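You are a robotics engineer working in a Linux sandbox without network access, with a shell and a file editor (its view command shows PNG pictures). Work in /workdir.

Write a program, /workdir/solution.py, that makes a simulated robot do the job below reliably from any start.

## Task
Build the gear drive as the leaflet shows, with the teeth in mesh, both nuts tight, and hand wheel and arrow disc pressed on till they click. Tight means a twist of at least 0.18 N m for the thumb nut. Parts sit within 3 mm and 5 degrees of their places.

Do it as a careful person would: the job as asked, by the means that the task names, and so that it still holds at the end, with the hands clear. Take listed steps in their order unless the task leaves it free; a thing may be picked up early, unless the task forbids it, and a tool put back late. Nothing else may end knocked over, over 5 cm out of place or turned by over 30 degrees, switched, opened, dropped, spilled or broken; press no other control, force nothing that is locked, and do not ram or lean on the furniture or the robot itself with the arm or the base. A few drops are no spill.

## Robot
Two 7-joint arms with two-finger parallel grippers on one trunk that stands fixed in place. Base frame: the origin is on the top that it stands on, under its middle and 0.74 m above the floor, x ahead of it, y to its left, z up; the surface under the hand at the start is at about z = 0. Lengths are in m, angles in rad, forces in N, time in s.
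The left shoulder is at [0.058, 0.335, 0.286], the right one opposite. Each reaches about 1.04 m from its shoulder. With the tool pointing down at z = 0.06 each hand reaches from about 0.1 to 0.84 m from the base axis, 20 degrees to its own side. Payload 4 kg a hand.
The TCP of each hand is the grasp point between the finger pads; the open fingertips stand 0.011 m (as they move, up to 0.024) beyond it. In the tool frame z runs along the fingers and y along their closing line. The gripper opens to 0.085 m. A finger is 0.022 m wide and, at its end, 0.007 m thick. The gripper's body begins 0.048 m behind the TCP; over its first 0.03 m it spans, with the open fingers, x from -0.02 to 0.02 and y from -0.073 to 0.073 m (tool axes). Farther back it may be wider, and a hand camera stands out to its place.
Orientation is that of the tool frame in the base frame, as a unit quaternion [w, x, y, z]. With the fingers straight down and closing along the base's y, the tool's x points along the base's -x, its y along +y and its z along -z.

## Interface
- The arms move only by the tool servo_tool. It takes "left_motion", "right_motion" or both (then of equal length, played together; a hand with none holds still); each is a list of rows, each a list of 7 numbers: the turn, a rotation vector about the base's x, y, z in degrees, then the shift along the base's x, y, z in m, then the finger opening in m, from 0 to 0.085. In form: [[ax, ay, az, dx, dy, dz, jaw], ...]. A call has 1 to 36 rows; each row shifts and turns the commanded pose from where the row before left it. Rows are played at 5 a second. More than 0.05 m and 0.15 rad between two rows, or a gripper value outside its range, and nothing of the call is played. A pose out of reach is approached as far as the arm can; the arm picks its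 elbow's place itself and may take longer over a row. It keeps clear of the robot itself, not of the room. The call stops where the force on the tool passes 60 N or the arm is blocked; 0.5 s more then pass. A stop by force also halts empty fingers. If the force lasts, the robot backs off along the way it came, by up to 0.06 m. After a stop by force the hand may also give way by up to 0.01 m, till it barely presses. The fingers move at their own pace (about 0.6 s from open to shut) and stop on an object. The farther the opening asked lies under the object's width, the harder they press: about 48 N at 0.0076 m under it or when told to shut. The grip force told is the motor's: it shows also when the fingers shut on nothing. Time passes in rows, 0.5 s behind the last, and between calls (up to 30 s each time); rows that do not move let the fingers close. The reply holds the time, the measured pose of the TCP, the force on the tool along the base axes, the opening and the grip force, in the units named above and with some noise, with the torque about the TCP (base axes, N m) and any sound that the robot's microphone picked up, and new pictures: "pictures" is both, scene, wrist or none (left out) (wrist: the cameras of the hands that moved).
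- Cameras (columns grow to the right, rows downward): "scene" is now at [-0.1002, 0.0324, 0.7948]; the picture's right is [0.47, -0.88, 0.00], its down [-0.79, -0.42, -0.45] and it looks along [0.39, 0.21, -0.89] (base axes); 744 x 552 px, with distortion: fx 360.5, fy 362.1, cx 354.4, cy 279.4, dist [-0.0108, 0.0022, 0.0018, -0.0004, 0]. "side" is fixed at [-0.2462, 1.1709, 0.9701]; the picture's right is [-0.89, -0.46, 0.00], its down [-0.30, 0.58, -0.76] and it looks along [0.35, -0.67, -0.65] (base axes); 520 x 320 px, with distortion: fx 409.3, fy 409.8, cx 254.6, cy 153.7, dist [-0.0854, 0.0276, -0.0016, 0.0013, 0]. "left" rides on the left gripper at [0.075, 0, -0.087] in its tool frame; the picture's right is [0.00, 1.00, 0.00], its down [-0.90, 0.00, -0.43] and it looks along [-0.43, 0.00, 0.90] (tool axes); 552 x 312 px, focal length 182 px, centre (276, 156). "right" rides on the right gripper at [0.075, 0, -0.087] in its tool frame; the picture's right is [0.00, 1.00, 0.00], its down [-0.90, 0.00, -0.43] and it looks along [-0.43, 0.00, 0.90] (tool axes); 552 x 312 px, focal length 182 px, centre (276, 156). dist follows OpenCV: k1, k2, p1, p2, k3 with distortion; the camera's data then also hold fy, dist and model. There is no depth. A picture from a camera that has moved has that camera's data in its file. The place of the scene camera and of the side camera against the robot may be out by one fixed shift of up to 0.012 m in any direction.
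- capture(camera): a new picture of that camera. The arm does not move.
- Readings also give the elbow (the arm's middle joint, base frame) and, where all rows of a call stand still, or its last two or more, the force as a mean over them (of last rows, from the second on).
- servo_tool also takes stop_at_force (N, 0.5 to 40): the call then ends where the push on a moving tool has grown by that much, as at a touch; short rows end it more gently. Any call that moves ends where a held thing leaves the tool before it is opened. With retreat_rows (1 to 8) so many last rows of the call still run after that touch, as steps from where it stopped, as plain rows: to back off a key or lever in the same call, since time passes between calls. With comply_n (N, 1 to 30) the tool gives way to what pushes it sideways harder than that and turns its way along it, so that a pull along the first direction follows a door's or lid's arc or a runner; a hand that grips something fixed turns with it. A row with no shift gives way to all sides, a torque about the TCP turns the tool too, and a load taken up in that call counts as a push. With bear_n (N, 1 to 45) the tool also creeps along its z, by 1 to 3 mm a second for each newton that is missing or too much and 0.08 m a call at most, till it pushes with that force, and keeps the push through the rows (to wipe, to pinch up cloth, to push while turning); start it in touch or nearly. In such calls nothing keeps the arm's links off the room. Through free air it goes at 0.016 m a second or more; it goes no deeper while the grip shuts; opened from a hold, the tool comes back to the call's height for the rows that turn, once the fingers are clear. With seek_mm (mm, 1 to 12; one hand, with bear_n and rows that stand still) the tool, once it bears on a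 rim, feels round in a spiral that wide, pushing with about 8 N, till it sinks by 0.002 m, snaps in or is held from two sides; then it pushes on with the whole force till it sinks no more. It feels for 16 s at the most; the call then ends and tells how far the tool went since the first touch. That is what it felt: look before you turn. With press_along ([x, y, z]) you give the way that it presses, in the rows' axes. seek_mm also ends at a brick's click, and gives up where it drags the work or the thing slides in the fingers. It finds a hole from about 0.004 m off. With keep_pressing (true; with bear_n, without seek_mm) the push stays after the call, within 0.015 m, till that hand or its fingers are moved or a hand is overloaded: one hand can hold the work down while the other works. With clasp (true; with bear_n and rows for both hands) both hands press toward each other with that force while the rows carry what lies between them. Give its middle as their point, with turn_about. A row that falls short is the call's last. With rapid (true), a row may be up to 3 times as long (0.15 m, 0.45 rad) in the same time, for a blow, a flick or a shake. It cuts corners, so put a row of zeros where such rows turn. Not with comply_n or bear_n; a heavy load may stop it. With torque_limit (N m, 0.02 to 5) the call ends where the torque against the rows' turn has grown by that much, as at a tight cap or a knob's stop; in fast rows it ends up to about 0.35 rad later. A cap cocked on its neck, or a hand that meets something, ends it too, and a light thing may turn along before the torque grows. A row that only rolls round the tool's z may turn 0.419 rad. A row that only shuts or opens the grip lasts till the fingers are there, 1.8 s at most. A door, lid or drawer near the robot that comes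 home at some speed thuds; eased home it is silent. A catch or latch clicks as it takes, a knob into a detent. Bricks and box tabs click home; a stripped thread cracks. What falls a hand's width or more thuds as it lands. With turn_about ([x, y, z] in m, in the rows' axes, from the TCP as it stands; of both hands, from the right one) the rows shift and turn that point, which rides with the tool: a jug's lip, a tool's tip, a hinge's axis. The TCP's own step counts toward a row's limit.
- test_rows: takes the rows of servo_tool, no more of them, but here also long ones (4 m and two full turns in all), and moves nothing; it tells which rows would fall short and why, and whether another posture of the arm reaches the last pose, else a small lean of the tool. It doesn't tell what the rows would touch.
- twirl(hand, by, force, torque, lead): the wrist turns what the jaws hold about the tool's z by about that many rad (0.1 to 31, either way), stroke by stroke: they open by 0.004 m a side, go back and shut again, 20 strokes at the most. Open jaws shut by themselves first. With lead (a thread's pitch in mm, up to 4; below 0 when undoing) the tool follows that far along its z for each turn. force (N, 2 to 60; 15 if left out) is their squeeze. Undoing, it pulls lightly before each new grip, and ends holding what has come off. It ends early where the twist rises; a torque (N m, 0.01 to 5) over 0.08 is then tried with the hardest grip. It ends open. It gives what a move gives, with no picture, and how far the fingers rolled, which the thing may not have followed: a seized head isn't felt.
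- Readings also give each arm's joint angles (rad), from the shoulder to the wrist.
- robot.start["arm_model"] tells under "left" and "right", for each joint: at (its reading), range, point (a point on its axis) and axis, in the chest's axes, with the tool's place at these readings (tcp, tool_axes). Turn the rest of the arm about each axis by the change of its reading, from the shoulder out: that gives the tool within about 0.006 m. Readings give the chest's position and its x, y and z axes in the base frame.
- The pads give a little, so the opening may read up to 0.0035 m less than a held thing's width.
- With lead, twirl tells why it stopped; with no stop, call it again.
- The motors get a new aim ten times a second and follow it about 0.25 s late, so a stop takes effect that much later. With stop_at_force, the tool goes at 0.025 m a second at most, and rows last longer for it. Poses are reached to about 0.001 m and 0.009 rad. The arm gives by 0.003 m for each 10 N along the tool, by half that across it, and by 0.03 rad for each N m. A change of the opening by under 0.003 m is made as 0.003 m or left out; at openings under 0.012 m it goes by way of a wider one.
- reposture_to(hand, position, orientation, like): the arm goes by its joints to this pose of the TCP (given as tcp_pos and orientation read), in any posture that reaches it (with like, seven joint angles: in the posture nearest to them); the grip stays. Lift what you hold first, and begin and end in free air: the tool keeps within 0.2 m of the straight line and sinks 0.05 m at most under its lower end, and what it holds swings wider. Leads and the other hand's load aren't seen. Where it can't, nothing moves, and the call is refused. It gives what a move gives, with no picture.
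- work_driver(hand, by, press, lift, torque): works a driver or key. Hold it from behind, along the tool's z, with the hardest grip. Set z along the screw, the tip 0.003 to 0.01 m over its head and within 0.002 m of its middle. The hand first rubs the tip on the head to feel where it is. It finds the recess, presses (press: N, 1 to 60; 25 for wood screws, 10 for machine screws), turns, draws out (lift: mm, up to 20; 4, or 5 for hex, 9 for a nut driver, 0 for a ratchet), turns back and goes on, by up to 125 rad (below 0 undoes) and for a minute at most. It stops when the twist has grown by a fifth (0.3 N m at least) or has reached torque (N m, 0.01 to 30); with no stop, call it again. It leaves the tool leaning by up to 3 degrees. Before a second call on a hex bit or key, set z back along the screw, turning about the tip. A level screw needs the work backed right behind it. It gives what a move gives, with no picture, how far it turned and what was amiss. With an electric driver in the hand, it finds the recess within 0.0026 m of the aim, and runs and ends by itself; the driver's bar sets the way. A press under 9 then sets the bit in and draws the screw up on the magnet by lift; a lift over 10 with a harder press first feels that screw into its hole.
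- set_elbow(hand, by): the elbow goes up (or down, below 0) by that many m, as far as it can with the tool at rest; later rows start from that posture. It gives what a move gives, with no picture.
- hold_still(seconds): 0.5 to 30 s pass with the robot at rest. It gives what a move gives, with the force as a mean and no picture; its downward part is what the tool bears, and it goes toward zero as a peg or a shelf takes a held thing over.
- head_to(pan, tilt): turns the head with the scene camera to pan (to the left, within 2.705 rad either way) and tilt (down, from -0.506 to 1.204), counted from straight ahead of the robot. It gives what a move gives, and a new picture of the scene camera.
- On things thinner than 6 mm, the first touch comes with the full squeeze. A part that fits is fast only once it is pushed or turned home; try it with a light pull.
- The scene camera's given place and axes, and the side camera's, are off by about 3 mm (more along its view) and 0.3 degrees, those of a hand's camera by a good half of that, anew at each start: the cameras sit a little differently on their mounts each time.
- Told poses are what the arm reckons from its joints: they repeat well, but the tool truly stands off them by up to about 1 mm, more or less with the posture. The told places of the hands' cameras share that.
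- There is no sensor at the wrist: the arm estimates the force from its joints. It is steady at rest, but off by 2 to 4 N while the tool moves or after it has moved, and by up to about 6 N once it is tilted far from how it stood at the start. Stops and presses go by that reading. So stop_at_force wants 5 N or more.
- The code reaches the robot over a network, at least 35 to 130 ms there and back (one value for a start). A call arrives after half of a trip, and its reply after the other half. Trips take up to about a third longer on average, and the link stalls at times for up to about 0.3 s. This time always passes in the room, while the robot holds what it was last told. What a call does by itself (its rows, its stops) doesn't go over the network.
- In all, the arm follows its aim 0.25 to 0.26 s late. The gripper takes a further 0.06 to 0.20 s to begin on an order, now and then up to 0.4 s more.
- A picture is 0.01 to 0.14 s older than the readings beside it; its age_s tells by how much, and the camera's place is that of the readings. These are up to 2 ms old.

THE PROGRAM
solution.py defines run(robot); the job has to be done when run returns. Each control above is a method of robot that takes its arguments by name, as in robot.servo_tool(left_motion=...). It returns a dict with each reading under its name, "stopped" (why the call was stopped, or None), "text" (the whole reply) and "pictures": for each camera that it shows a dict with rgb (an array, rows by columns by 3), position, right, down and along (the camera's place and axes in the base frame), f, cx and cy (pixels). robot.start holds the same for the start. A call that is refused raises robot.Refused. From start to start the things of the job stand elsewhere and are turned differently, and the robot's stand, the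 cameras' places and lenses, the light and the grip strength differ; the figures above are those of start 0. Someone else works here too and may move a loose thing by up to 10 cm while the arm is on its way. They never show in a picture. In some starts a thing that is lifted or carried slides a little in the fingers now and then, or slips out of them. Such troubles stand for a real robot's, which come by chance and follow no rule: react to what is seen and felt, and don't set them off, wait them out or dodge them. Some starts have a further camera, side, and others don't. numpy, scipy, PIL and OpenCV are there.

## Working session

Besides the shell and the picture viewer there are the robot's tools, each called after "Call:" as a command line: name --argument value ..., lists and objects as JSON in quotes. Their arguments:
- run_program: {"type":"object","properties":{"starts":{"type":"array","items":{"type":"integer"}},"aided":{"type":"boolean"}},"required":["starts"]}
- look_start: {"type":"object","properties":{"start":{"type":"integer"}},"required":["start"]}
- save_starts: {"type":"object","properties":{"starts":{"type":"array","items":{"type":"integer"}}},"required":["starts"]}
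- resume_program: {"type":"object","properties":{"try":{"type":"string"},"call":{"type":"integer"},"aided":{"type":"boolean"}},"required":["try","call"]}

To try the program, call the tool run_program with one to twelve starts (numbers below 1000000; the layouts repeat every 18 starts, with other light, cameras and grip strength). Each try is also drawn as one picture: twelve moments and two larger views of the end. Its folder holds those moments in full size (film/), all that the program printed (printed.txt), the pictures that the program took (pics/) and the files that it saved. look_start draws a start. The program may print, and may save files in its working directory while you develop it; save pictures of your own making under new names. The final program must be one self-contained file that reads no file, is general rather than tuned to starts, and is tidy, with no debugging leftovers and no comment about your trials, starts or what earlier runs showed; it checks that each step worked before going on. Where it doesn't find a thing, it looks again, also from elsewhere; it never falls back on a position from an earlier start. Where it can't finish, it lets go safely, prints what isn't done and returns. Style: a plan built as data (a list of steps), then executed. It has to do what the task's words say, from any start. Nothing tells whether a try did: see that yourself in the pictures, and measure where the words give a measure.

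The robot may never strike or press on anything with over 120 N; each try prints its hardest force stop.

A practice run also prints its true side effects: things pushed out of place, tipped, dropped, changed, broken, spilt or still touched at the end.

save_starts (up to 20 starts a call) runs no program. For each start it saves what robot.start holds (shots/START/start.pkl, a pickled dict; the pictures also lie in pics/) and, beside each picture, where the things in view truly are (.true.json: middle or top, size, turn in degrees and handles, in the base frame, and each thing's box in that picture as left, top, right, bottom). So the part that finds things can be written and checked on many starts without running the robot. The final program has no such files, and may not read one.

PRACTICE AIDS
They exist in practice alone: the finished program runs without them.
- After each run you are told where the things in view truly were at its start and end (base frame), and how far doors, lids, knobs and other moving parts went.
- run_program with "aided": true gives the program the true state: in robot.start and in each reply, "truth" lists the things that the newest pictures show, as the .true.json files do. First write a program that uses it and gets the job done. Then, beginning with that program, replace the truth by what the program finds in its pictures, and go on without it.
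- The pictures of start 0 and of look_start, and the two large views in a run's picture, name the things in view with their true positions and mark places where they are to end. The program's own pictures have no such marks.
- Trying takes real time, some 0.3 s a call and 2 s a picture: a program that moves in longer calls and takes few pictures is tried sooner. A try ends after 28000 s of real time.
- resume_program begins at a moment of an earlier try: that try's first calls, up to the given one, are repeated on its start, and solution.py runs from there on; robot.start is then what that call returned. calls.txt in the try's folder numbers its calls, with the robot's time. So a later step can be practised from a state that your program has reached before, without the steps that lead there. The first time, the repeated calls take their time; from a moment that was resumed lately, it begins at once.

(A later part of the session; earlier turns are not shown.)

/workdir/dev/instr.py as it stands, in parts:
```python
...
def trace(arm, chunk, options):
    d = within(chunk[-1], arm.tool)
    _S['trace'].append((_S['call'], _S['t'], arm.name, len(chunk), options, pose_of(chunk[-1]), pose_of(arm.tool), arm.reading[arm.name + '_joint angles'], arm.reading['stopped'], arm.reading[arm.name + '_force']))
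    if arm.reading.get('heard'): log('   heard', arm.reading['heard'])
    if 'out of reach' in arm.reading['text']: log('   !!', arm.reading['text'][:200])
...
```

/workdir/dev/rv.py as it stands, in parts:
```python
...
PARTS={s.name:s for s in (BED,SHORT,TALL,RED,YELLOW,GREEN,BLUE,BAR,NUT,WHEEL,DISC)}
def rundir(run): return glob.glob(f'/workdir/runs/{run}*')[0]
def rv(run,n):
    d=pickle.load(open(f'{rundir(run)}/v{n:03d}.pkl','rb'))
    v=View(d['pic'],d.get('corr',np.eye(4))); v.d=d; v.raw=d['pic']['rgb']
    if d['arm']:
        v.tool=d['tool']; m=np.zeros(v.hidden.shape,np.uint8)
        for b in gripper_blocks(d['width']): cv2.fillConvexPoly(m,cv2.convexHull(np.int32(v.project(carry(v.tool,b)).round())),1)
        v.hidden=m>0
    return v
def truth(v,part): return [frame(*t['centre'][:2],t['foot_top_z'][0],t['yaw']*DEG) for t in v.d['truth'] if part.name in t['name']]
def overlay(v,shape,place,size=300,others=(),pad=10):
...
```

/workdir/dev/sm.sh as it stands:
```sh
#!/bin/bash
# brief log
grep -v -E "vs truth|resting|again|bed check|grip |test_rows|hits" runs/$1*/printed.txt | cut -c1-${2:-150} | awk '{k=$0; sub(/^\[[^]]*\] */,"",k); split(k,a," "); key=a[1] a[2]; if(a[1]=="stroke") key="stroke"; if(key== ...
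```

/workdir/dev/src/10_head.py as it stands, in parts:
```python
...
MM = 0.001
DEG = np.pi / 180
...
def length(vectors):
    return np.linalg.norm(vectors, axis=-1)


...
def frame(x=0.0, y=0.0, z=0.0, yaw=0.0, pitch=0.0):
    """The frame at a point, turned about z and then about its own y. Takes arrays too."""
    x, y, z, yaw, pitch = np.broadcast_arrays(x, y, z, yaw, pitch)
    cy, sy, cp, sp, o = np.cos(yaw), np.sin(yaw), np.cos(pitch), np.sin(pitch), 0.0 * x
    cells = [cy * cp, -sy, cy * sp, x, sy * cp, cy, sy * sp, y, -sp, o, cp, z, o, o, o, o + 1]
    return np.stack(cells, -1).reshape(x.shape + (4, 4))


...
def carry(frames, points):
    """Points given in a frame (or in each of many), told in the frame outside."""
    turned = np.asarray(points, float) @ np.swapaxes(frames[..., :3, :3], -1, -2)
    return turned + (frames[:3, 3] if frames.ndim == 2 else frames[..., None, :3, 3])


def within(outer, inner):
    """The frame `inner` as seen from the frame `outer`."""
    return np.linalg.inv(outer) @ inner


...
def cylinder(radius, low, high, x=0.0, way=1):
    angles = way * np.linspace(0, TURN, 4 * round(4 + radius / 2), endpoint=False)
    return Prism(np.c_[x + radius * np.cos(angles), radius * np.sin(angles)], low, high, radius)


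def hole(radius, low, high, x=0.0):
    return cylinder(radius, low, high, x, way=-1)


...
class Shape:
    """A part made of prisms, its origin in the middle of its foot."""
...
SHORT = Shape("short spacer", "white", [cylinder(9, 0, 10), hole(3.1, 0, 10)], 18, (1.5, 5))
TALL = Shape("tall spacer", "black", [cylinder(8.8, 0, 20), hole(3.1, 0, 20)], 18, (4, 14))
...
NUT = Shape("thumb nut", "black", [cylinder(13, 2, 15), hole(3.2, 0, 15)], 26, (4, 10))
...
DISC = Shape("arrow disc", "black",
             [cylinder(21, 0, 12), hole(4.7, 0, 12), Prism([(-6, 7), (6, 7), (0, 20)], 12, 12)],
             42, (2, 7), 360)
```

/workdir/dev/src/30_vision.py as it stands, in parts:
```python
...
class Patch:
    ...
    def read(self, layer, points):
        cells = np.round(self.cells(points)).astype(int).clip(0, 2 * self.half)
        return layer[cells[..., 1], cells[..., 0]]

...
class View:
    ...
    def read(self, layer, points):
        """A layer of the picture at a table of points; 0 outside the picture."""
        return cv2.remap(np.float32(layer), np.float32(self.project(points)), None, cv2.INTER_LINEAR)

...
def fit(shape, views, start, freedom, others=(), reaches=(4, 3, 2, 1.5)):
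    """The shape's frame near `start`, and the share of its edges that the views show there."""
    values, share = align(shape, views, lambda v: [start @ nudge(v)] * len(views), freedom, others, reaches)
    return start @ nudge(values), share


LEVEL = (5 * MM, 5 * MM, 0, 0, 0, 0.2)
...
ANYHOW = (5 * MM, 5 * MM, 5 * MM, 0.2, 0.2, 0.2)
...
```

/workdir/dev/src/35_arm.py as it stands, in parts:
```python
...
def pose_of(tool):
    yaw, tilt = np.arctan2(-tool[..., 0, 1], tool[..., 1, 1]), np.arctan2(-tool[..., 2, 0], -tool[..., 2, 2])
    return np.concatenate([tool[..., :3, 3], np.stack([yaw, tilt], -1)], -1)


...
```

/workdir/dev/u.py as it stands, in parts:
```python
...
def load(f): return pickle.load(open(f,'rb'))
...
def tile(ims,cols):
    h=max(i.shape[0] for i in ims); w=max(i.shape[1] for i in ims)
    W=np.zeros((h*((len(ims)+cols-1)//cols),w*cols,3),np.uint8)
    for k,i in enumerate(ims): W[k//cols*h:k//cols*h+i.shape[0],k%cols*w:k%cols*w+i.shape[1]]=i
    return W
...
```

```bash
cd /workdir && dev/sm.sh 010_start9 | head -120 | grep -v inspect; grep test_rows runs/010_start0/printed.txt | sed -n '1,12p' | cut -c1-250
```

```text
[    0 c0 p0] == mount the short spacer at +20 mm
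[   29 c9 p3]    at left [193.   33.8 133.3] [262.   0.] cost 0.04
[   29 c10 p4]    bed [198.4  72.4   0.8] 171.2953690323079 0.4628233807681188 [np.float32(1.3478538), np.float32(-0.015579678)]
[   33 c12 p4]    at left [257.2  63.2 120. ] [-98.2   0. ] cost 0.00
[   35 c15 p5]    at left [138.6  81.3 120. ] [-98.2   0. ] cost 0.00
[   41 c18 p6]    at left [139.7  81.6 120. ] [81.8  0. ] cost 0.47
[   43 c21 p7]    at left [258.3  63.5 120. ] [81.8  0. ] cost 0.00
[   43 c22 p8]    calibrated left [-2.3  1.7  2.1] [-0.  -0.   0.1] share 0.47
[   47 c24 p8]    at left [  9.6 204.2 120. ] [90. 20.] cost 3.49
[   47 c25 p9]    near [(0.83, 9, 252), (0.41, 86, 124), (0.42, 89, 124), (0.36, 103, 124)] True
[   47 c26 p9]    no route left [0.  0.2 0.1 1.6 0.3] [-0.   0.2  0.1  0.6  0.8]
[   53 c28 p9]    at left [-24.9 241.1  51.2] [18. 45.] cost 1.69
mount the short spacer at +20 mm: the short spacer is not where it was
[   53 c29 p10] == mount the short spacer at +20 mm
[   57 c32 p10]    at left [-24.7 224.3 120. ] [36. 20.] cost 3.51
[   57 c33 p11]    near [(0.89, -54, 178)] True
[   69 c37 p11]    at right [190.4  38.5 133.5] [261.2   0. ] cost 0.38
[   69 c38 p12]    bed [195.6  71.8   1.2] 170.9091618766774 0.587335773410514 [np.float32(1.4897449), np.float32(-0.014354207)]
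[   73 c40 p12]    at right [254.3  62.5 120. ] [-98.5   0. ] cost 0.00
[   75 c43 p13]    at right [135.8  81.5 120. ] [-98.5   0. ] cost 0.00
[   81 c46 p14]    at right [137.   81.4 120. ] [99.5  0. ] cost 1.05
[   83 c49 p15]    at right [255.5  62.4 120. ] [99.5  0. ] cost 0.63
[   83 c50 p16]    calibrated right [0.6 1.5 2.4] [-0.  0. -0.] share 0.60
[   93 c53 p16]    at right [  9.6 198.3 140. ] [18.  0.] cost 0.35
[   93 c54 p17]    near [(0.83, -55, 177), (0.83, -55, 178), (0.86, -55, 177), (0.85, -55, 178), (0.41, 73, 59)] True
[   96 c56 p17]    at right [-43.3 177.7  61.6] [ -0. -15.] cost 0.55
[  104 c63 p19]    at right [179.2  72.1  85.7] [350.9 -14.9] cost 0.02
[  109 c66 p20]    lowered gap 0.1 [0.2 0.2]
[  112 c69 p21] == mount the tall spacer at +60 mm
[  116 c71 p21]    at right [179.1 209.1 140. ] [0. 0.] cost 0.16
[  116 c72 p22]    near [(0.8, 111, 214), (0.77, 112, 214)] True
[  118 c74 p22]    at right [123.4 212.9  64.1] [ -0. -15.] cost 0.50
[  126 c81 p24]    at right [139.7  78.5  82.1] [351.  -15.3] cost 0.02
[  130 c84 p25]    lowered gap -0.1 [0.3 0.2]
[  133 c87 p26] == mount the red pinion at -60 mm
[  146 c91 p26]    at left [348.7 261.1 139.8] [252.   0.] cost 0.15
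[  146 c92 p27]    near [(0.95, 364, 330)] True
[  149 c94 p27]    at left [365.1 330.7  81.3] [246.2   0. ] cost 0.02
[  158 c101 p29]    at left [254.3  61.3  82.3] [170.4  -0.1] cost 0.24
[  162 c104 p30]    lowered gap 0.3 [-0.3  0.1]
[  164 c107 p31] == mount the yellow double gear at -20 mm
[  177 c111 p31]    at right [261.5 314.  140. ] [108.   0.] cost 0.15
[  177 c112 p32]    near [(0.98, 281, 250), (0.98, 279, 249), (0.98, 279, 249), (0.98, 279, 250)] True
[  179 c114 p32]    at right [280.  249.6  61.4] [107.9   0. ] cost 0.02
[  188 c121 p34]    at right [215.6  66.3  80.2] [534.9   0.2] cost 0.24
[  192 c124 p35]    lowered gap -2.4 [ 0.1 -0.4]
[  195 c127 p36] == mount the short spacer at -20 mm
[  199 c129 p36]    at right [141.5 208.2 140. ] [234.   0.] cost 0.29
[  199 c130 p37]    near [(0.81, 180, 261), (0.81, 180, 261), (0.81, 179, 261), (0.8, 179, 261), (0.4, 61, 381), (0.34, 53, 392)] True
[  203 c132 p37]    at right [183.  260.9  65.8] [162.   0.] cost 0.47
[  211 c139 p39]    at right [218.9  66.   83.6] [530.9   0.1] cost 0.11
[  215 c142 p40]    lowered gap -0.1 [-0.  -0.1]
[  217 c145 p41] == mount the green double gear at +20 mm
[  222 c147 p41]    at right [207.2 332.7 140. ] [180.   0.] cost 0.16
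[  222 c148 p42]    near [(0.99, 275, 332), (0.99, 275, 331), (0.99, 275, 332), (0.99, 273, 331)] True
[  226 c150 p42]    at right [275.2 331.8  61.4] [252.   0.] cost 0.27
[  235 c157 p44]    at right [176.4  72.5  79.5] [179.5  -0. ] cost 0.34
[  239 c160 p45]    lowered gap -0.6 [ 0.3 -0.3]
[  242 c163 p46] == mount the blue gear at +60 mm
[  247 c165 p46]    at right [301. 254. 140.] [180.   0.] cost 0.13
[  247 c166 p47]    near [(0.98, 364, 252), (0.98, 364, 251)] True
[  250 c168 p47]    at right [362.8 253.5  61.4] [143.9   0. ] cost 1.14
[  258 c175 p49]    at right [133.   79.3  72.3] [532.8  -0.2] cost 0.11
[  262 c178 p50]    lowered gap 0.2 [-0.7  0.1]
[  265 c181 p51] == mount the bridge bar at +0 mm
[  286 c185 p51]    at left [ 300.5 -232.4  150.3] [90.  0.] cost 0.54
[  286 c186 p52]    near [(0.92, 297, -297)] True
[  291 c188 p52]    at left [ 296.  -295.8   71.3] [0.1 0. ] cost 0.24
[  299 c195 p54]    at left [195.9  70.4  90.7] [351.1  -0.1] cost 0.02
[  303 c198 p55]    lowered gap 2.7 [-0.1  0.8]
[  304 c199 p55]    lowered gap 2.7 [-0.3  0.8]
[  308 c203 p56]    lowered gap 20.1 [-0.8 -0.5]
[  310 c204 p56]    lowered gap 2.7 [-0.5  0.1]
[  314 c208 p57]    lowered gap 2.8 [1.3 1. ]
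[  316 c209 p57]    lowered gap 2.8 [1.2 1.1]
[  320 c213 p58]    lowered gap 2.6 [ 0.4 -0.3]
[  321 c214 p58]    lowered gap 2.6 [ 0.4 -0.4]
[  325 c218 p59]    lowered gap 20.2 [-0.4  2.4]
[  326 c219 p59]    lowered gap 20.2 [-0.4  2.3]
mount the bridge bar at +0 mm: the bridge bar does not go down
[  327 c220 p59] == mount the bridge bar at +0 mm
[  331 c223 p59]    at left [276.2 -49.9  58.7] [ 0.1 -0.1] cost 0.00
[  349 c231 p60]    at right [275.7  17.3 137.5] [89.9  0. ] cost 0.20
[  349 c232 p61]    near [(0.79, 268, -50)] False
[  363 c234 p61]    at right [397.7 -59.4 150.5] [180.   0.] cost 0.37
[  363 c235 p62]    near [(0.35, 470, -81)] False
[  373 c239 p62]    at left [598.4 525.5 150.3] [180.   0.] cost 0.30
[  373 c240 p63]    near [] False
[  384 c244 p63]    at right [394.7 127.2 150.5] [182.   0.] cost 0.31
[  384 c245 p64]    near [(0.34, 464, 132)] False
[  404 c252 p67]    at right [273.6  16.3 150.5] [90.  0.] cost 0.20
[  404 c253 p68]    near [(0.86, 269, -51)] False
[  408 c255 p68]    at right [397.7 -59.4 150.5] [180.   0.] cost 0.37
[  408 c256 p69]    near [(0.33, 470, -116)] False
[  418 c260 p69]    at left [598.4 525.5 150.3] [180.   0.] cost 0.30
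[  418 c261 p70]    near [] False
[  423 c263 p70]    at left [ 87.1 550.5 272.2] [180.   0.] cost 0.13
[  428 c266 p71]    at left [337.1 500.5 272.2] [180.   0.] cost 0.13
[  432 c269 p72]    at left [317.1 150.5 272.2] [180.   0.] cost 0.13
[  443 c274 p73]    at right [398.3 128.4 150.5] [178.   0.] cost 0.30
[  443 c275 p74]    near [(0.34, 465, 128)] False
[  453 c279 p74]    at left [130.1  90.3 272.2] [252.   0.] cost 0.15
[  463 c284 p75]    at right [390.3 -90.8 150.5] [180.   0.] cost 0.30
[  463 c285 p76]    near [(0.31, 472, -130)] False
[  469 c287 p76]    at right [-77.5 229.  120.3] [306. -25.] cost 6.66
[  469 c288 p77]    near [] False
[  469 c288 p77]    no route right [-0.1  0.2  0.1 -0.9 -0.4] [ 0.2 -0.6  0.3  5.7  0. ]
[  482 c291 p77]    at right [ 209.4 -569.9  272.4] [342.   0.] cost 0.23
[  487 c294 p78]    at right [ 268.2 -607.1  150.5] [90.  0.] cost 0.42
[  487 c295 p79]    near [] False
[  490 c297 p79]    at right [  79.2 -607.1  150.5] [90.  0.] cost 0.13
[  490 c298 p80]    near [] False
[  495 c300 p80]    at right [ 454.2 -607.1  150.5] [90.  0.] cost 0.13
[  437 c294 p60]    test_rows: [ 0.2  0.6  0.3 -2.  -0. ] left hand would fall short: row 10 (row 10: joint 1 at its end (1 is at the shoulder); short by 0.038 m and 0.122 rad; another posture of the arm reaches the last pose)
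[  437 c295 p60]    test_rows: [ 0.2  0.6  0.3 -2.  -0. ] left hand would fall short: row 12 (row 12: joint 1 at its end (1 is at the shoulder); short by 0.034 m and 0.122 rad; another posture of the arm reaches the last pose)
[  437 c296 p60]    test_rows: [ 0.2  0.6  0.3 -2.  -0. ] left hand would fall short: row 14 (row 14: joint 1 at its end (1 is at the shoulder); short by 0.03 m and 0.105 rad; another posture of the arm reaches the last pose)
[  437 c297 p60]    test_rows: [ 0.2  0.6  0.3 -2.  -0. ] left hand would fall short: row 10 (row 10: joint 1 at its end (1 is at the shoulder); short by 0.034 m and 0.122 rad; another posture of the arm reaches the last pose)
[  460 c313 p64]    test_rows: [ 0.2  0.3  0.1 -2.5 -0.1] right hand would fall short: row 5, 6 (row 5: the arm would meet the other arm; short by 0.036 m and 0.052 rad; no clear posture reaches the last pose from here; it does with the tool turned b
[  460 c314 p64]    test_rows: [ 0.2  0.3  0.1 -2.5 -0.1] right hand would fall short: row 7, 8, 9, 10, 11, 12 (row 7: the arm would meet the other arm; short by 0.018 m and 0.035 rad; no clear posture reaches the last pose from here; it does with th
[  460 c315 p64]    test_rows: [ 0.2  0.3  0.1 -2.5 -0.1] right hand would fall short: row 9, 10, 12, 13, 14, 15, 16 (row 9: the arm would meet the other arm; short by 0.012 m and 0.017 rad; no clear posture reaches the last pose from here; it does w
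[  460 c316 p64]    test_rows: [ 0.2  0.3  0.1 -2.5 -0.1] right hand would fall short: row 5, 6 (row 5: the arm would meet the other arm; short by 0.011 m and 0.017 rad; no clear posture reaches the last pose from here; it does with the tool turned b
[  473 c326 p66]    test_rows: [ 0.2  0.3  0.1 -1.3 -0. ] right hand would fall short: row 12, 13, 14 (row 12: the arm would meet the other arm; short by 0.004 m and 0.052 rad; another posture of the arm reaches the last pose)
[  473 c327 p66]    test_rows: [ 0.2  0.3  0.1 -1.3 -0. ] right hand would fall short: row 13, 14 (row 13: the arm would meet the other arm; short by 0.005 m and 0.052 rad; another posture of the arm reaches the last pose)
[  473 c328 p66]    test_rows: [ 0.2  0.3  0.1 -1.3 -0. ] right hand would fall short: row 2, 15, 16 (row 2: the arm would meet the other arm; short by 0.03 m and 0.0 rad; another posture of the arm reaches the last pose)
[  473 c329 p66]    test_rows: [ 0.2  0.3  0.1 -1.3 -0. ] right hand would fall short: row 14 (row 14: the arm would meet the other arm; short by 0.015 m and 0.122 rad; another posture of the arm reaches the last pose)
```

```bash
cd /workdir && cat > dev/tr.py <<'E'
import sys,pickle,glob,numpy as np
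np.set_printoptions(precision=2, suppress=True, linewidth=200)
T=pickle.load(open(glob.glob(f'/workdir/runs/{sys.argv[1]}*/trace.pkl')[0],'rb'))
a,b=int(sys.argv[2]),int(sys.argv[3]); m=int(sys.argv[4]) if len(sys.argv)>4 else 0
for c,t,arm,n,opt,aim,tool,q,st,F in T:
    if a<=c<=b and n>=m: print(c,int(t),arm[0],n,np.int32(tool[:3]*1000),np.int32(np.degrees(tool[3:])),'q',np.array(q),(st or '')[:40])
E
python dev/tr.py 010_start0 0 330 9 | awk 'NR%2==0' | head -50; python - <<'E'
import pickle
s=pickle.load(open('/workdir/shots/0/start.pkl','rb'))
for h in ('left','right'):
    m=s['arm_model'][h]
    J=m['joints'] if 'joints' in m else m
    print(h,[(j['range'],j['axis']) for j in J])
E
```

```text
4 11 r 34 [ 203 -639  312] [115   0] q [-0.25  0.11  1.01  1.77 -0.1   1.31  0.15] 
18 39 l 28 [272 268 128] [-46   0] q [ 0.31  0.12  0.04  2.45 -0.    0.56 -2.6 ] 
34 56 l 16 [287 313  85] [-153   14] q [-0.44  0.47 -0.49  2.29  0.15  0.67 -0.61] 
42 67 l 10 [157 582 139] [-161    0] q [-1.46  0.21 -0.29  2.29  0.1   0.66  0.78] 
52 79 l 12 [251 297  86] [-153   14] q [-0.36  0.41 -0.45  2.4   0.08  0.59 -0.6 ] 
60 90 l 10 [355 567 140] [-162    0] q [-0.94  0.42 -0.35  1.97  0.2   0.79  0.16] 
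73 104 l 9 [357 349  53] [-153    0] q [-0.25  0.49 -0.23  2.33  0.33  0.35 -0.72] stopped in row 9 (left hand): the force 
96 133 l 17 [118 541 139] [126   0] q [-0.85  0.08  0.5   2.45 -0.08  0.62  2.36] 
106 145 l 9 [324 333  85] [-153   14] q [ 0.07  0.47  0.25  2.19 -0.26  0.77 -0.08] 
124 166 l 10 [287 314  81] [-143   14] q [ 0.12  0.42  0.29  2.33 -0.38  0.67 -0.14] 
142 187 l 10 [253 298  76] [-145   29] q [-0.15  0.56  0.04  2.25 -0.31  0.84 -0.15] 
152 210 r 26 [316 294 133] [-64   0] q [ 1.06  1.09 -0.43  0.67  0.38  1.43  0.69] 
167 227 r 11 [348  22 150] [89  0] q [ 1.07  0.52  0.28  1.72 -0.18  0.93 -2.29] 
178 245 r 13 [304 323  91] [26  0] q [ 1.04  1.25 -0.83  0.57  0.78  1.48  2.15] 
189 268 l 24 [107 -94 139] [-108    0] q [-1.07 -0.69 -2.09  1.8  -0.69  1.06 -2.02] 
199 280 l 15 [404 372  97] [-153   14] q [-2.81 -0.72 -2.28  1.88 -0.59  1.12  0.37] 
212 300 l 15 [402 371  80] [30  0] q [-3.07 -0.48 -2.81  2.14 -0.27  0.56  3.06] 
216 315 l 15 [402 371  79] [32  0] q [-3.06 -0.48 -2.8   2.15 -0.29  0.56  3.05] stopped in row 15 (left hand): the torqu
234 340 l 15 [404 365  81] [36  1] q [-2.88 -0.51 -2.61  2.13 -0.38  0.59  3.03] 
238 353 l 15 [404 364  80] [36  0] q [-2.85 -0.53 -2.57  2.13 -0.43  0.6   3.08] 
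242 367 l 15 [404 364  78] [36  0] q [-2.87 -0.52 -2.59  2.13 -0.41  0.59  3.06] 
246 375 l 15 [404 363  78] [-18   0] q [-2.38 -1.29 -1.39  2.15 -1.25  1.52 -1.4 ] stopped in row 2 (left hand): the torque
266 402 l 16 [401 372  76] [-15   0] q [-2.43 -1.26 -1.43  2.14 -1.24  1.51 -1.43] 
284 429 l 14 [402 373  75] [-17   0] q [-2.44 -1.29 -1.41  2.13 -1.25  1.56 -1.38] 
299 442 l 14 [278 590 311] [-130    0] q [-2.97 -0.35 -1.68  1.72 -0.35  1.4   0.47] 
304 452 r 13 [116  78  63] [-179    0] q [-1.44 -0.64 -2.66  1.94 -0.46  0.67 -0.94] Traceback (most recent call last):
  File "<stdin>", line 6, in <module>
TypeError: string indices must be integers, not 'str'
```

```bash
cd /workdir && python dev/tr.py 010_start6 260 330; grep -n -B1 -A6 "c27[0-2] " runs/010_start6/printed.txt | cut -c1-330 | sed -n 4,14p; echo; grep -E "c1[12][0-9] " runs/010_start9/printed.txt | cut -c1-140 | sed -n 6,18p;  grep -E "c(19[0-9]|20[0-3]) " runs/010_start9/printed.txt | cut -c1-140; echo;  grep -E "c12[0-9] " runs/010_start3/printed.txt | cut -c1-140
```

```text
260 408 r 1 [260 212  75] [29  0] q [ 0.85  1.   -0.77  1.29  0.7   1.12  1.98] 
261 409 r 1 [260 212  75] [28  0] q [ 0.85  1.   -0.76  1.28  0.69  1.12  1.96] 
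262 410 r 1 [260 212  75] [26  0] q [ 0.85  0.99 -0.75  1.29  0.69  1.11  1.93] 
263 411 r 1 [260 212  75] [25  0] q [ 0.85  0.99 -0.75  1.29  0.69  1.11  1.91] 
264 412 r 1 [260 212  75] [23  0] q [ 0.86  0.99 -0.74  1.29  0.68  1.11  1.89] 
265 412 r 1 [260 212  75] [22  0] q [ 0.86  0.99 -0.74  1.29  0.68  1.11  1.87] 
266 413 r 1 [260 212  75] [20  0] q [ 0.86  0.99 -0.73  1.29  0.67  1.11  1.84] 
267 414 r 1 [259 212  75] [19  0] q [ 0.87  0.98 -0.72  1.29  0.66  1.1   1.82] 
268 415 r 1 [260 212  75] [18  0] q [ 0.87  0.98 -0.72  1.29  0.66  1.1   1.81] 
269 416 r 4 [260 212 135] [18  0] q [ 0.86  0.91 -0.76  1.23  0.61  1.22  1.85] 
272 425 r 27 [  10 -226  280] [ 2 17] q [ 2.17 -0.3  -0.26  2.23  0.15  1.42  0.73] stopped in row 20 (right hand): the arm 
274 430 r 8 [ -54 -368  139] [ 0 20] q [ 2.76  0.21 -0.62  2.44  0.04  0.87 -0.29] 
278 438 r 31 [ 100 -552  140] [-161    0] q [ 2.87 -0.58 -1.48  2.39 -0.72  0.96  2.74] 
297 447 r 22 [ 837 -266  119] [-125  -25] q [ 3.06 -1.19 -3.04  0.51 -0.5   1.25  1.16] 
311 450 r 2 [ 837 -265  134] [-125  -25] q [ 3.06 -1.19 -3.04  0.48 -0.5   1.28  1.15] 
192:[  417 c270 p61] == mount the thumb nut at +110 mm
193:[  417 c270 p61]    hits [(0.87, 93, 263), (0.44, -39, -367), (0.41, 165, -532), (0.41, 888, -195), (0.4, -7, -402)]
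194-mount the thumb nut at +110 mm: the right arm was stopped on its way (stopped in row 20 (right hand): the arm was blocked (arm near the robot's body); the commanded pose is now the measured one)
195:[  426 c272 p61] == mount the thumb nut at +110 mm
196:[  426 c272 p61]    hits [(0.87, 93, 263), (0.44, -39, -367), (0.41, 165, -532), (0.41, 888, -195), (0.4, -7, -402)]
197-[  430 c274 p61]    at right [ -54.7 -368.1  139.1] [ 0. 20.] cost 2.87
198-[  430 c275 p62]    near [] False
199-[  430 c276 p62]    test_rows: [ 0.2 -0.5  0.1  0.6 -0. ] right hand would fall short: row 6, 7, 8, 9, 10, 11, 12, 13, 14, 15, 16 (row 6: the arm would meet the robot's body; short by 0.01 m and 0.017 rad; another posture of the arm reaches the last pose)
200-[  430 c276 p62]    no route right [-0.1 -0.4  0.1 -0.   0.3] [ 0.2 -0.5  0.1  0.6  0. ]
201-[  438 c278 p62]    at right [ 101.2 -553.1  140.2] [198.   0.] cost 0.56
202-[  438 c279 p63]    near [] False

[  179 c115 p33]    resting level 0.005 flat 0.87 free 0.87 lean 0.3 [ 0. -0. -0.]
[  179 c115 p33]    vs truth [ 0.1 -0.4 -0.5] spin -0.1 lean 0/0 foot 0.005
[  183 c118 p34]    grip [ 0.   0.  22.2] [ 0.1 -0.  22.2] w 0.0535 share 0.76
[  188 c121 p34]    at right [215.6  66.3  80.2] [534.9   0.2] cost 0.24
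[  188 c122 p35]    grip check [-0.5 -0.1  0. ] 0.0 w 0.0535 share 0.24
[  188 c122 p35]    vs truth [-0.2 -0.1 -5.4] spin -0.4 lean 0/0 foot 0.063
[  188 c122 p35]    bed check [-0.4  0.1] 0.02 share 0.58
[  192 c124 p35]    lowered gap -2.4 [ 0.1 -0.4]
[  195 c127 p36]    inspect [ 0.  -0.  -0.5] -0.2 share 0.70
[  195 c127 p36]    vs truth [ 0.6 -0.7 -1. ] spin -0.1 lean 0/0 foot 0.012
[  195 c127 p36] == mount the short spacer at -20 mm
[  195 c127 p36]    hits [(0.82, 9, 248), (0.81, 181, 262), (0.64, 321, 653), (0.5, 135, 113), (0.48, 88, 50)]
[  199 c129 p36]    at right [141.5 208.2 140. ] [234.   0.] cost 0.29
[  294 c192 p54]    grip [-0.5  0.  23.7] [-0.  -0.1 23.7] w 0.0261 share 0.74
[  299 c195 p54]    at left [195.9  70.4  90.7] [351.1  -0.1] cost 0.02
[  299 c196 p55]    grip check [ 0.7 -0.1  0. ] 0.1 w 0.0261 share 0.52
[  299 c196 p55]    vs truth [-0.6  0.3  2.7] spin -0.0 lean 0/0 foot 0.064
[  299 c196 p55]    bed check [-0.8 -0.3] 0.01 share 0.50
[  303 c198 p55]    lowered gap 2.7 [-0.1  0.8]
[  304 c199 p55]    lowered gap 2.7 [-0.3  0.8]
[  305 c201 p56]    grip check [ 0.7 -0.   0. ] 0.1 w 0.0261 share 0.53
[  305 c201 p56]    vs truth [-1.2  0.6  3.1] spin -0.0 lean 1/0 foot 0.064
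[  305 c201 p56]    bed check [-0.3 -0.5] -0.06 share 0.51
[  308 c203 p56]    lowered gap 20.1 [-0.8 -0.5]

[  162 c120 p34]    at right [325.3 281.9  61.4] [252.1   0. ] cost 0.21
[  162 c121 p35]    again [-0.1  0.4] share 0.49
[  162 c121 p35]    resting level 0.005 flat 0.53 free 0.54 lean 0.6 [-0.1 -0.3 -0.6]
[  162 c121 p35]    vs truth [ 0.3  0.1 -0.5] spin 0.2 lean 0/0 foot 0.005
[  166 c124 p36]    grip [ 0.2  0.  21.6] [ 0.1  0.  21.6] w 0.0537 share 0.48
[  171 c127 p36]    at right [227.4  40.1  79.6] [-167.4   -0.2] cost 0.22
[  171 c128 p37]    grip check [-0.1 -0.6 -0. ] 0.2 w 0.0537 share 0.15
[  171 c128 p37]    vs truth [ 0.4 -0.1 -5.9] spin -0.5 lean 0/0 foot 0.063
[  171 c128 p37] == mount the green double gear at +20 mm
```

```bash
cd /workdir && grep -l -i "reposture\|set_elbow" runs/00*/solution.py; grep -i -h -E "repost|elbow" runs/00[1-8]*/printed.txt | cut -c1-260 | head -20; grep -h -i -E "reposture|set_elbow" runs/00[1-8]*/calls.txt | cut -c1-260 | head; python - <<'E'
import pickle
s=pickle.load(open('/workdir/shots/0/start.pkl','rb'))
m=s['arm_model']['left']
for k,v in m.items(): print(k,v)
E
python dev/tr.py 010_start0 143 200 9; python dev/tr.py 010_start0 185 189
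```

```text
runs/005_start11/solution.py
left_elbow: [0.212, 0.3179, 0.6781]
right_elbow: [0.043, -0.481, 0.6779]
['stopped', 'text', 'time_s', 'left_tcp_pos', 'left_orientation', 'left_force', 'left_wrist_torque', 'left_width', 'left_finger_force', 'left_joint angles', 'left_elbow', 'right_tcp_pos', 'right_orientation', 'right_force', 'right_wrist_torque', 'right_width',
left_elbow: [0.212, 0.3181, 0.678]
right_elbow: [0.4189, -0.434, 0.4787]
1 15.7 s reposture_to
4 18.5 s reposture_to
7 21.1 s reposture_to
10 23.3 s reposture_to
13 32.6 s reposture_to
16 34.9 s reposture_to
22 55.2 s reposture_to
25 58.9 s reposture_to
28 72.2 s reposture_to
at [-0.43773, 0.44907, 0.36687, 1.36781, -0.1604, 1.3535, -2.33543]
range [[-3.05433, 3.05433], [-2.19911, 2.19911], [-3.05433, 3.05433], [0.03491, 2.53073], [-3.05433, 3.05433], [-2.04204, 2.04204], [-3.05433, 3.05433]]
point [[0.06, 0.33, -0.1283], [0.0577, 0.3349, 0.0], [0.1377, 0.3794, 0.1896], [0.2248, 0.4136, 0.3781], [0.3702, 0.5559, 0.3322], [0.4419, 0.6304, 0.3094], [0.4421, 0.6303, 0.142]]
axis [[0.0, 0.0, -1.0], [-0.4239, 0.9057, 0.0], [0.3931, 0.184, 0.9009], [-0.6884, 0.7084, 0.1557], [0.6763, 0.7045, -0.2153], [-0.7215, 0.6925, -0.0002], [0.0004, 0.0, -1.0]]
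slides [False, False, False, False, False, False, False]
tcp [0.4422, 0.6303, -0.0001]
tool_axes [[-1.0, 0.0003, -0.0004], [0.0003, 1.0, 0.0], [0.0004, 0.0, -1.0]]
150 205 l 12 [203 638 311] [-115    0] q [-0.66  0.08  0.52  1.77 -0.04  1.3   0.06] 
152 210 r 26 [316 294 133] [-64   0] q [ 1.06  1.09 -0.43  0.67  0.38  1.43  0.69] 
161 221 r 27 [251 298 119] [115   0] q [ 1.35  0.99  0.2   0.86 -0.18  1.29 -2.32] 
167 227 r 11 [348  22 150] [89  0] q [ 1.07  0.52  0.28  1.72 -0.18  0.93 -2.29] 
170 235 r 36 [345 -47 105] [0 0] q [ 0.17  0.7  -0.92  1.93  0.72  0.89  1.68] 
178 245 r 13 [304 323  91] [26  0] q [ 1.04  1.25 -0.83  0.57  0.78  1.48  2.15] 
186 260 r 36 [ 205 -637  311] [114   0] q [-0.7   0.08  0.48  1.77 -0.04  1.3   0.05] 
189 268 l 24 [107 -94 139] [-108    0] q [-1.07 -0.69 -2.09  1.8  -0.69  1.06 -2.02] 
192 271 l 11 [137 -25  63] [-162   15] q [-1.62 -0.64 -2.51  2.1  -0.9   0.82 -0.55] 
199 280 l 15 [404 372  97] [-153   14] q [-2.81 -0.72 -2.28  1.88 -0.59  1.12  0.37] 
186 260 r 36 [ 205 -637  311] [114   0] q [-0.7   0.08  0.48  1.77 -0.04  1.3   0.05] 
187 262 r 2 [ 203 -638  311] [114   0] q [-0.7   0.08  0.48  1.77 -0.04  1.3   0.06] 
189 268 l 24 [107 -94 139] [-108    0] q [-1.07 -0.69 -2.09  1.8  -0.69  1.06 -2.02] 
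```

```bash
cd /workdir && grep -n -B6 -A12 "reposture" runs/005_start11/solution.py | tail -40; grep -v "^\(left\|right\|chest\|head\|time\)" runs/005_start11/printed.txt | cut -c1-260 | head -40
```

```text
59-    def trial(h,yaw,tilt,sw,back=0.12):
60-        R=TR(r(yaw),r(tilt)); p=T-R[:,2]*back
61-        q=ik(h,p,R,r(sw)); print('==',h,yaw,tilt,sw,q,ik(h,T,R,r(sw)))
62-        x=Rot.from_matrix(R).as_quat()
63-        t0=time.time()
64-        try:
65:            d=g.upd(robot.reposture_to(hand=h,position=list(map(float,p)),orientation=[float(x[3]),*map(float,x[:3])],like=list(map(float,q))))
66-            print('  got',d[h+'_joint angles'],d['time_s'],d['stopped'],[ (k,d[k]) for k in d if k not in robot.start],time.time()-t0)
67-        except robot.Refused as e:
68-            print('  refused',e); return
69-        g.jaw[h]=0.04
70-        g.servo(h,[[0,0,0,0,0,0,0.04]])
71-        t0=time.time()
72-        d=robot.test_rows(**{h+'_motion':g.rows(h,T,R,step=0.01)})
73-        print('  test',{k:v for k,v in d.items() if k not in('truth','pictures')},time.time()-t0)
74-    trial('left',-30,-40,25)
75-    trial('left',-30,-50,25)
76-    trial('left',-30,-60,25)
77-    trial('left',-10,-45,25)
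== left -30 -40 25 [ 0.091  0.69  -0.713  2.169  0.254  1.138  2.638] [ 0.21   0.923 -0.555  2.428  0.497  0.669  2.418]
  got [0.08, 0.726, -0.737, 2.147, 0.286, 1.148, 2.606] 15.7 None [] 10.407111883163452
  test {'stopped': None, 'text': 'every row is in reach', 'every row is in reach': ''} 0.08253669738769531
== left -30 -50 25 [ 0.182  0.855 -0.594  2.012  0.231  1.275  2.687] [ 0.231  1.028 -0.504  2.289  0.379  0.843  2.557]
  refused it found no way there; nothing moved
== left -30 -60 25 [ 0.242  1.023 -0.514  1.854  0.211  1.417  2.726] [ 0.254  1.143 -0.458  2.156  0.305  1.012  2.642]
  got [0.222, 1.051, -0.545, 1.838, 0.236, 1.424, 2.697] 18.5 None [] 1.057898759841919
  test {'stopped': None, 'text': 'every row is in reach', 'every row is in reach': ''} 0.0934603214263916
== left -10 -45 25 [-0.149  0.763 -0.654  2.126  0.199  1.159  2.627] [-0.041  0.978 -0.527  2.39   0.374  0.687  2.47 ]
  got [-0.162, 0.787, -0.67, 2.112, 0.22, 1.159, 2.613] 21.1 None [] 1.3145980834960938
  test {'stopped': None, 'text': 'every row is in reach', 'every row is in reach': ''} 0.09351515769958496
== left -10 -60 25 [-0.057  1.016 -0.516  1.893  0.168  1.368  2.701] [-0.023  1.146 -0.456  2.188  0.247  0.948  2.632]
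  got [-0.075, 1.042, -0.541, 1.878, 0.188, 1.372, 2.679] 23.3 None [] 1.00254487991333
  test {'stopped': None, 'text': 'every row is in reach', 'every row is in reach': ''} 0.09119939804077148
== left 150 40 0 [ 0.597  0.576 -0.     2.169 -0.053  1.095 -0.032] [ 0.617  0.832  0.     2.428 -0.11   0.58   0.02 ]
  got [0.597, 0.572, 0.005, 2.171, -0.051, 1.093, -0.023] 32.6 None [] 5.848968744277954
  test {'stopped': None, 'text': 'every row is in reach', 'every row is in reach': ''} 0.1008608341217041
== left 170 45 0 [ 0.309  0.66   0.     2.126 -0.105  1.139 -0.051] [ 0.349  0.892  0.     2.39  -0.205  0.648  0.04 ]
  got [0.302, 0.661, -0.007, 2.124, -0.099, 1.14, -0.061] 34.9 None [] 1.017322301864624
  test {'stopped': None, 'text': 'every row is in reach', 'every row is in reach': ''} 0.09682798385620117
== right 130 25 -20 [ 0.894  0.715 -0.531  1.643 -0.044  0.611 -2.108] [ 1.048  0.938 -0.438  1.596 -0.034  0.408 -2.117]
  got [0.895, 0.728, -0.527, 1.632, -0.042, 0.607, -2.1] 55.2 None [] 9.707131624221802
  test {'stopped': None, 'text': 'every row is in reach', 'every row is in reach': ''} 0.09380674362182617
== right 110 35 -20 [ 0.808  0.646 -0.588  2.015 -0.474  0.091 -1.972] [ 1.024  0.913 -0.447  1.857 -2.735  0.074  0.286]
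  got [0.815, 0.66, -0.572, 2.0, -0.52, 0.094, -1.92] 58.9 None [] 1.5535051822662354
  test {'stopped': None, 'text': 'every row is in reach', 'every row is in reach': ''} 0.10155677795410156
== right -50 -45 -20 [ 0.655  0.802 -0.494  1.871 -0.975  0.492  2.165] [ 0.889  1.011 -0.413  1.758 -1.326  0.387  2.453]
  got [0.641, 0.822, -0.513, 1.861, -0.955, 0.476, 2.155] 72.2 None [] 8.729779958724976
  test {'stopped': None, 'text': 'every row is in reach', 'every row is in reach': ''} 0.09728837013244629
== right 40 0 -20 [ 1.282  0.871 -0.446  1.122  0.359  1.222  2.131] [ 1.289  1.023 -0.411  1.224  0.424  0.978  2.08 ]
  refused it found no way there; nothing moved
```

```bash
cd /workdir && cat > tmp/c.py <<'E'
exec(open('/workdir/dev/rv.py').read())
ims=[]
for run,ns in (('010_start6',(54,55,56,58)),('010_start0',(61,62,63,65)),('010_start3',(66,67,69,70))):
    for n in ns:
        part=NUT
        v=rv(run,n); T=min(truth(v,part),key=lambda t:length(t[:2,3]-v.tool[:2,3]))
        p,s=fit(part,[v],T,LEVEL); ims.append(overlay(v,part,p,300,pad=9))
cv2.imwrite('tmp/o.png',tile(ims,4))
last=None
for n in range(4,97):
    d=pickle.load(open(f'{rundir("010_start3")}/v{n:03d}.pkl','rb'))
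    b=[(t['centre'],t['yaw']) for t in d['truth'] if 'bed' in t['name']]
    if b and b!=last: print(n,b); last=b
E
python tmp/c.py; grep -E "c(28[5-9]|29[0-9]|30[0-3]) " runs/010_start3/printed.txt | cut -c1-140
```

```text
4 [([0.247, 0.044, 0.031], -171.0)]
63 [([0.247, 0.043, 0.031], -171.0)]
65 [([0.247, 0.043, 0.031], -172.0)]
72 [([0.247, 0.043, 0.031], -171.0)]
75 [([0.247, 0.043, 0.031], -172.0)]
80 [([0.247, 0.043, 0.031], -171.0)]
82 [([0.247, 0.042, 0.031], -171.0)]
[  428 c285 p65]    inspect [-0.   0.  -3.4] -0.0 share 0.76
[  428 c285 p65]    vs truth [ 0.7  1.3 -2.9] spin -0.0 lean 0/0 foot 0.049
[  428 c285 p65] == mount the thumb nut at +110 mm
[  428 c285 p65]    hits [(0.89, 93, -208), (0.77, 199, -204), (0.48, 326, -204), (0.33, -14, -28), (0.08, -64, -28)]
[  432 c287 p65]    at left [ 220.6 -140.3  139.5] [72.  0.] cost 0.15
[  432 c288 p66]    near [(0.94, 193, -205), (0.94, 193, -204)] True
[  432 c288 p66]    resting level 0.0 flat 0.41 free 0.78 lean 24.7 [ 4.   0.7 -0.9]
[  436 c290 p66]    at left [ 193.5 -203.6   62.8] [162.   0.] cost 0.34
[  436 c291 p67]    again [0.9 0.4] share 0.32
[  436 c291 p67]    resting level 0.0 flat 0.34 free 0.70 lean 28.6 [4.8 0.3 2.2]
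[  436 c291 p67]    resting level 0.0 flat 0.38 free 0.70 lean 29.0 [2.6 0.5 2.4]
[  438 c293 p67]    at left [ 189.8 -203.2   66.6] [177.4   1.2] cost 1.49
[  438 c294 p68]    again [-0.6  0.1] share 0.67
[  438 c294 p68]    resting level 0.0 flat 0.41 free 0.68 lean 29.5 [2.5 0.5 2.5]
[  438 c294 p68]    vs truth [ 0.8  0.5 -1. ] spin 0.0 lean 29/26 foot -0.003
[  442 c297 p69]    grip [10.   0.  29.6] [ 9.4 -1.5 29.9] w 0.0257 share 0.66
[  447 c300 p69]    at left [146.3  27.4  97.5] [-170.3   30.5] cost 0.05
[  447 c301 p70]    grip check [-0.1 -0.2  0. ] 0.0 w 0.0257 share 0.64
[  447 c301 p70]    vs truth [-1.1  0.8 -1.2] spin 0.0 lean 4/4 foot 0.068
[  447 c301 p70]    bed check [0.6 0.3] -0.12 share 0.62
[  449 c303 p70]    lowered gap 4.3 [0.8 0.4]
```

View /workdir/tmp/o.png

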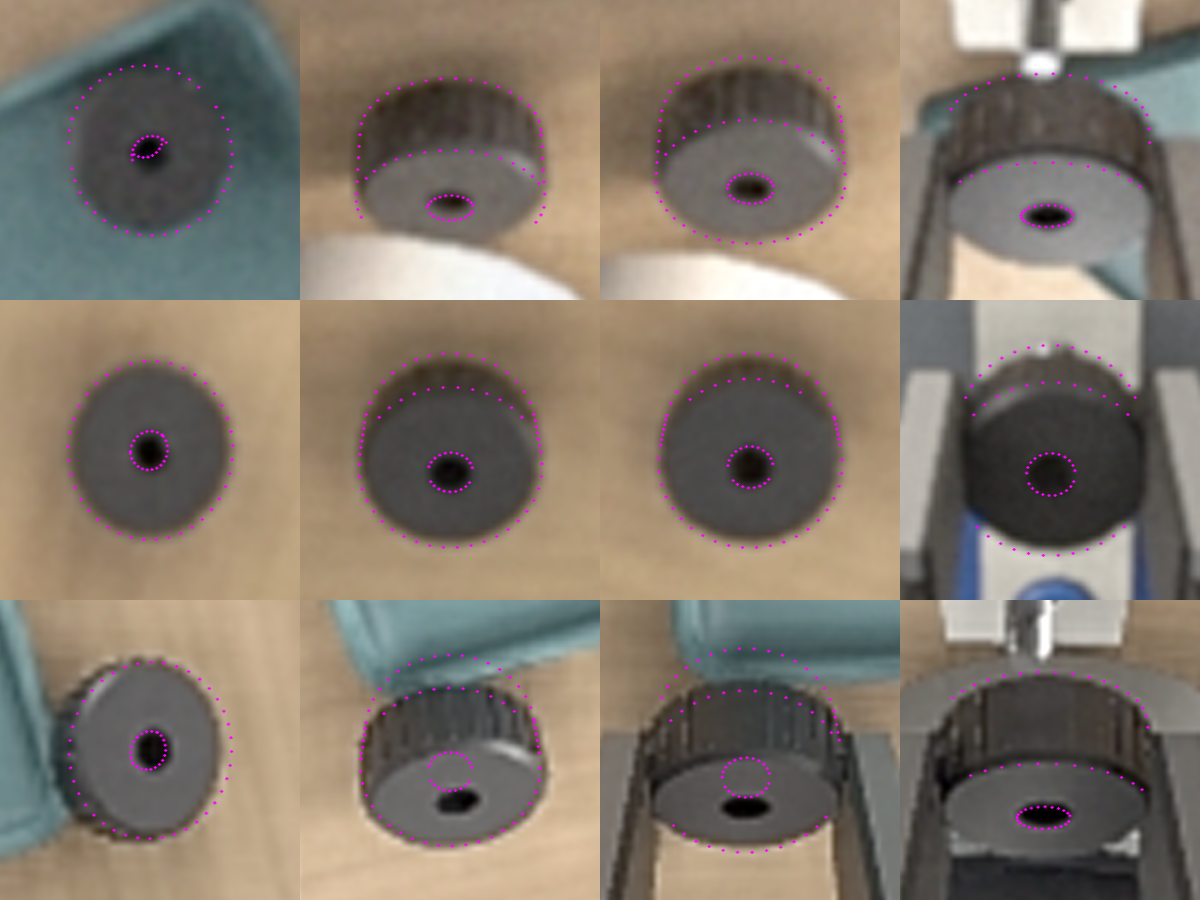

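```bash
cd /workdir && cat >> dev/rv.py <<'E'
import re
def step_parts(run):
    """picture number -> part of the current step"""
    out={}; cur=None
    for l in open(rundir(run)+'/printed.txt'):
        m=re.match(r'\[ *\d+ c\d+ p(\d+)\] == \w+ the (.*) at',l)
        if m: out[int(m[1])+1]=PARTS[m[2]]
    res={}
    for n in range(1,len(glob.glob(rundir(run)+'/v*.pkl'))+1):
        cur=out.get(n,cur); res[n]=cur
    return res
def tagged(run,tag):
    return [int(re.match(r'\[ *\d+ c\d+ p(\d+)\]',l)[1]) for l in open(rundir(run)+'/printed.txt') if re.match(r'\[[^]]*\] +'+tag,l)]
def truth_t(v,part): 
    T=[t for t in v.d['truth'] if part.name in t['name']]
    return min(T,key=lambda t:length(t['centre'][:2]-carry(v.tool,[0,0,0.04])[:2])) if T else None
def tframe(t): return frame(*t['centre'][:2],t['foot_top_z'][0],t['yaw']*DEG)
E
cat > tmp/c.py <<'E'
exec(open('/workdir/dev/rv.py').read())
runs=['009','010_start0','010_start3','010_start6','010_start9']
S=[]
for run in runs:
    P=step_parts(run); near=tagged(run,'near')
    for n in tagged(run,'again'):
        if n-1 in near and P[n] in (NUT,DISC,TALL,SHORT):
            vs=[rv(run,n-1),rv(run,n)]; t=truth_t(vs[1],P[n])
            if t and t==truth_t(vs[0],P[n]) and t['tilt']<2: S.append((P[n],vs,tframe(t)))
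def ev(part,shape,label):
    R=[]
    for p,vs,T in S:
        if p is part:
            f,s=fit(shape,vs,T,LEVEL); g,s2=fit(shape,vs,f,ANYHOW); a=within(frame(yaw=pose_of(vs[1].tool)[3]),g)[:3,2]
            R.append((s,s2,a[0]/DEG,a[1]/DEG,(g[2,3]-T[2,3])/MM))
    R=np.array(R); print(part.name,label,len(R),R.mean(0),R.std(0)[2:])
for lo in (2,3,3.5,4):
  for r in (13,12.7):
    for hi in (15,14.6): ev(NUT,Shape('n','black',[cylinder(r,lo,hi),hole(3.1,lo,15)]),(lo,r,hi))
for lo in (0,0.6,1.2): ev(DISC,Shape('n','black',[cylinder(21,lo,12),*DISC.prisms[1:]]),lo)
for lo,hi,r in ((0,20,8.8),(0.3,19.7,8.8),(0.3,19.7,9)): ev(TALL,Shape('n','black',[cylinder(r,lo,hi),*TALL.prisms[1:]]),(lo,hi,r))
for lo,hi,r in ((0,10,9),(0.4,10,9),(0.4,10,8.85)): ev(SHORT,Shape('n','black',[cylinder(r,lo,hi),*SHORT.prisms[1:]]),(lo,hi,r))
E
python tmp/c.py
```

```text
thumb nut (2, 13, 15) 6 [ 0.74  0.79  0.1  -0.62 -0.32] [2.51 1.01 0.87]
thumb nut (2, 13, 14.6) 6 [ 0.76  0.8  -0.36 -0.78 -0.01] [2.11 1.01 0.88]
thumb nut (2, 12.7, 15) 6 [ 0.73  0.78  0.84 -0.66  0.68] [2.7  0.85 1.25]
thumb nut (2, 12.7, 14.6) 6 [ 0.74  0.78  0.25 -0.82  0.97] [2.3  0.96 1.28]
thumb nut (3, 13, 15) 6 [ 0.77  0.81  0.55 -0.42 -0.31] [2.73 0.95 0.86]
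thumb nut (3, 13, 14.6) 6 [ 0.79  0.82  0.14 -0.58  0.01] [2.33 0.94 0.9 ]
thumb nut (3, 12.7, 15) 6 [ 0.75  0.8   1.27 -0.54  0.66] [2.97 0.9  1.26]
thumb nut (3, 12.7, 14.6) 6 [ 0.76  0.79  0.71 -0.64  0.93] [2.57 0.87 1.31]
thumb nut (3.5, 13, 15) 6 [ 0.78  0.82  0.75 -0.32 -0.29] [2.81 0.92 0.86]
thumb nut (3.5, 13, 14.6) 6 [ 0.8   0.83  0.26 -0.5  -0.  ] [2.49 0.84 0.86]
thumb nut (3.5, 12.7, 15) 6 [ 0.75  0.8   1.39 -0.47  0.64] [2.85 0.97 1.28]
thumb nut (3.5, 12.7, 14.6) 6 [ 0.75  0.79  0.76 -0.59  0.92] [2.58 0.89 1.31]
thumb nut (4, 13, 15) 6 [ 0.78  0.83  0.86 -0.27 -0.31] [2.79 0.78 0.85]
thumb nut (4, 13, 14.6) 6 [ 0.8   0.84  0.39 -0.5  -0.06] [2.33 0.86 0.87]
thumb nut (4, 12.7, 15) 6 [ 0.75  0.79  1.35 -0.47  0.58] [2.82 1.   1.29]
thumb nut (4, 12.7, 14.6) 6 [ 0.74  0.79  0.45 -0.62  0.84] [2.24 0.96 1.37]
arrow disc 0 2 [ 0.56  0.63  0.16 -0.44 -1.11] [1.49 2.25 0.31]
arrow disc 0.6 2 [ 0.58  0.64  0.24 -0.43 -1.08] [1.44 1.84 0.28]
arrow disc 1.2 2 [ 0.58  0.65  0.29 -0.15 -1.05] [1.36 1.67 0.29]
tall spacer (0, 20, 8.8) 6 [ 0.69  0.73 -1.34 -0.13 -0.63] [0.85 0.58 0.75]
tall spacer (0.3, 19.7, 8.8) 6 [ 0.7   0.73 -0.7  -0.21 -0.51] [1.17 0.61 0.73]
tall spacer (0.3, 19.7, 9) 6 [ 0.66  0.71 -1.54 -0.29 -0.92] [1.03 0.97 1.03]
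short spacer (0, 10, 9) 8 [ 0.77  0.8   0.01  0.16 -0.46] [2.08 1.25 0.52]
short spacer (0.4, 10, 9) 8 [ 0.77  0.8   0.34  0.01 -0.49] [1.96 1.13 0.53]
short spacer (0.4, 10, 8.85) 8 [ 0.76  0.79  0.2   0.09 -0.34] [1.72 1.43 0.64]
```

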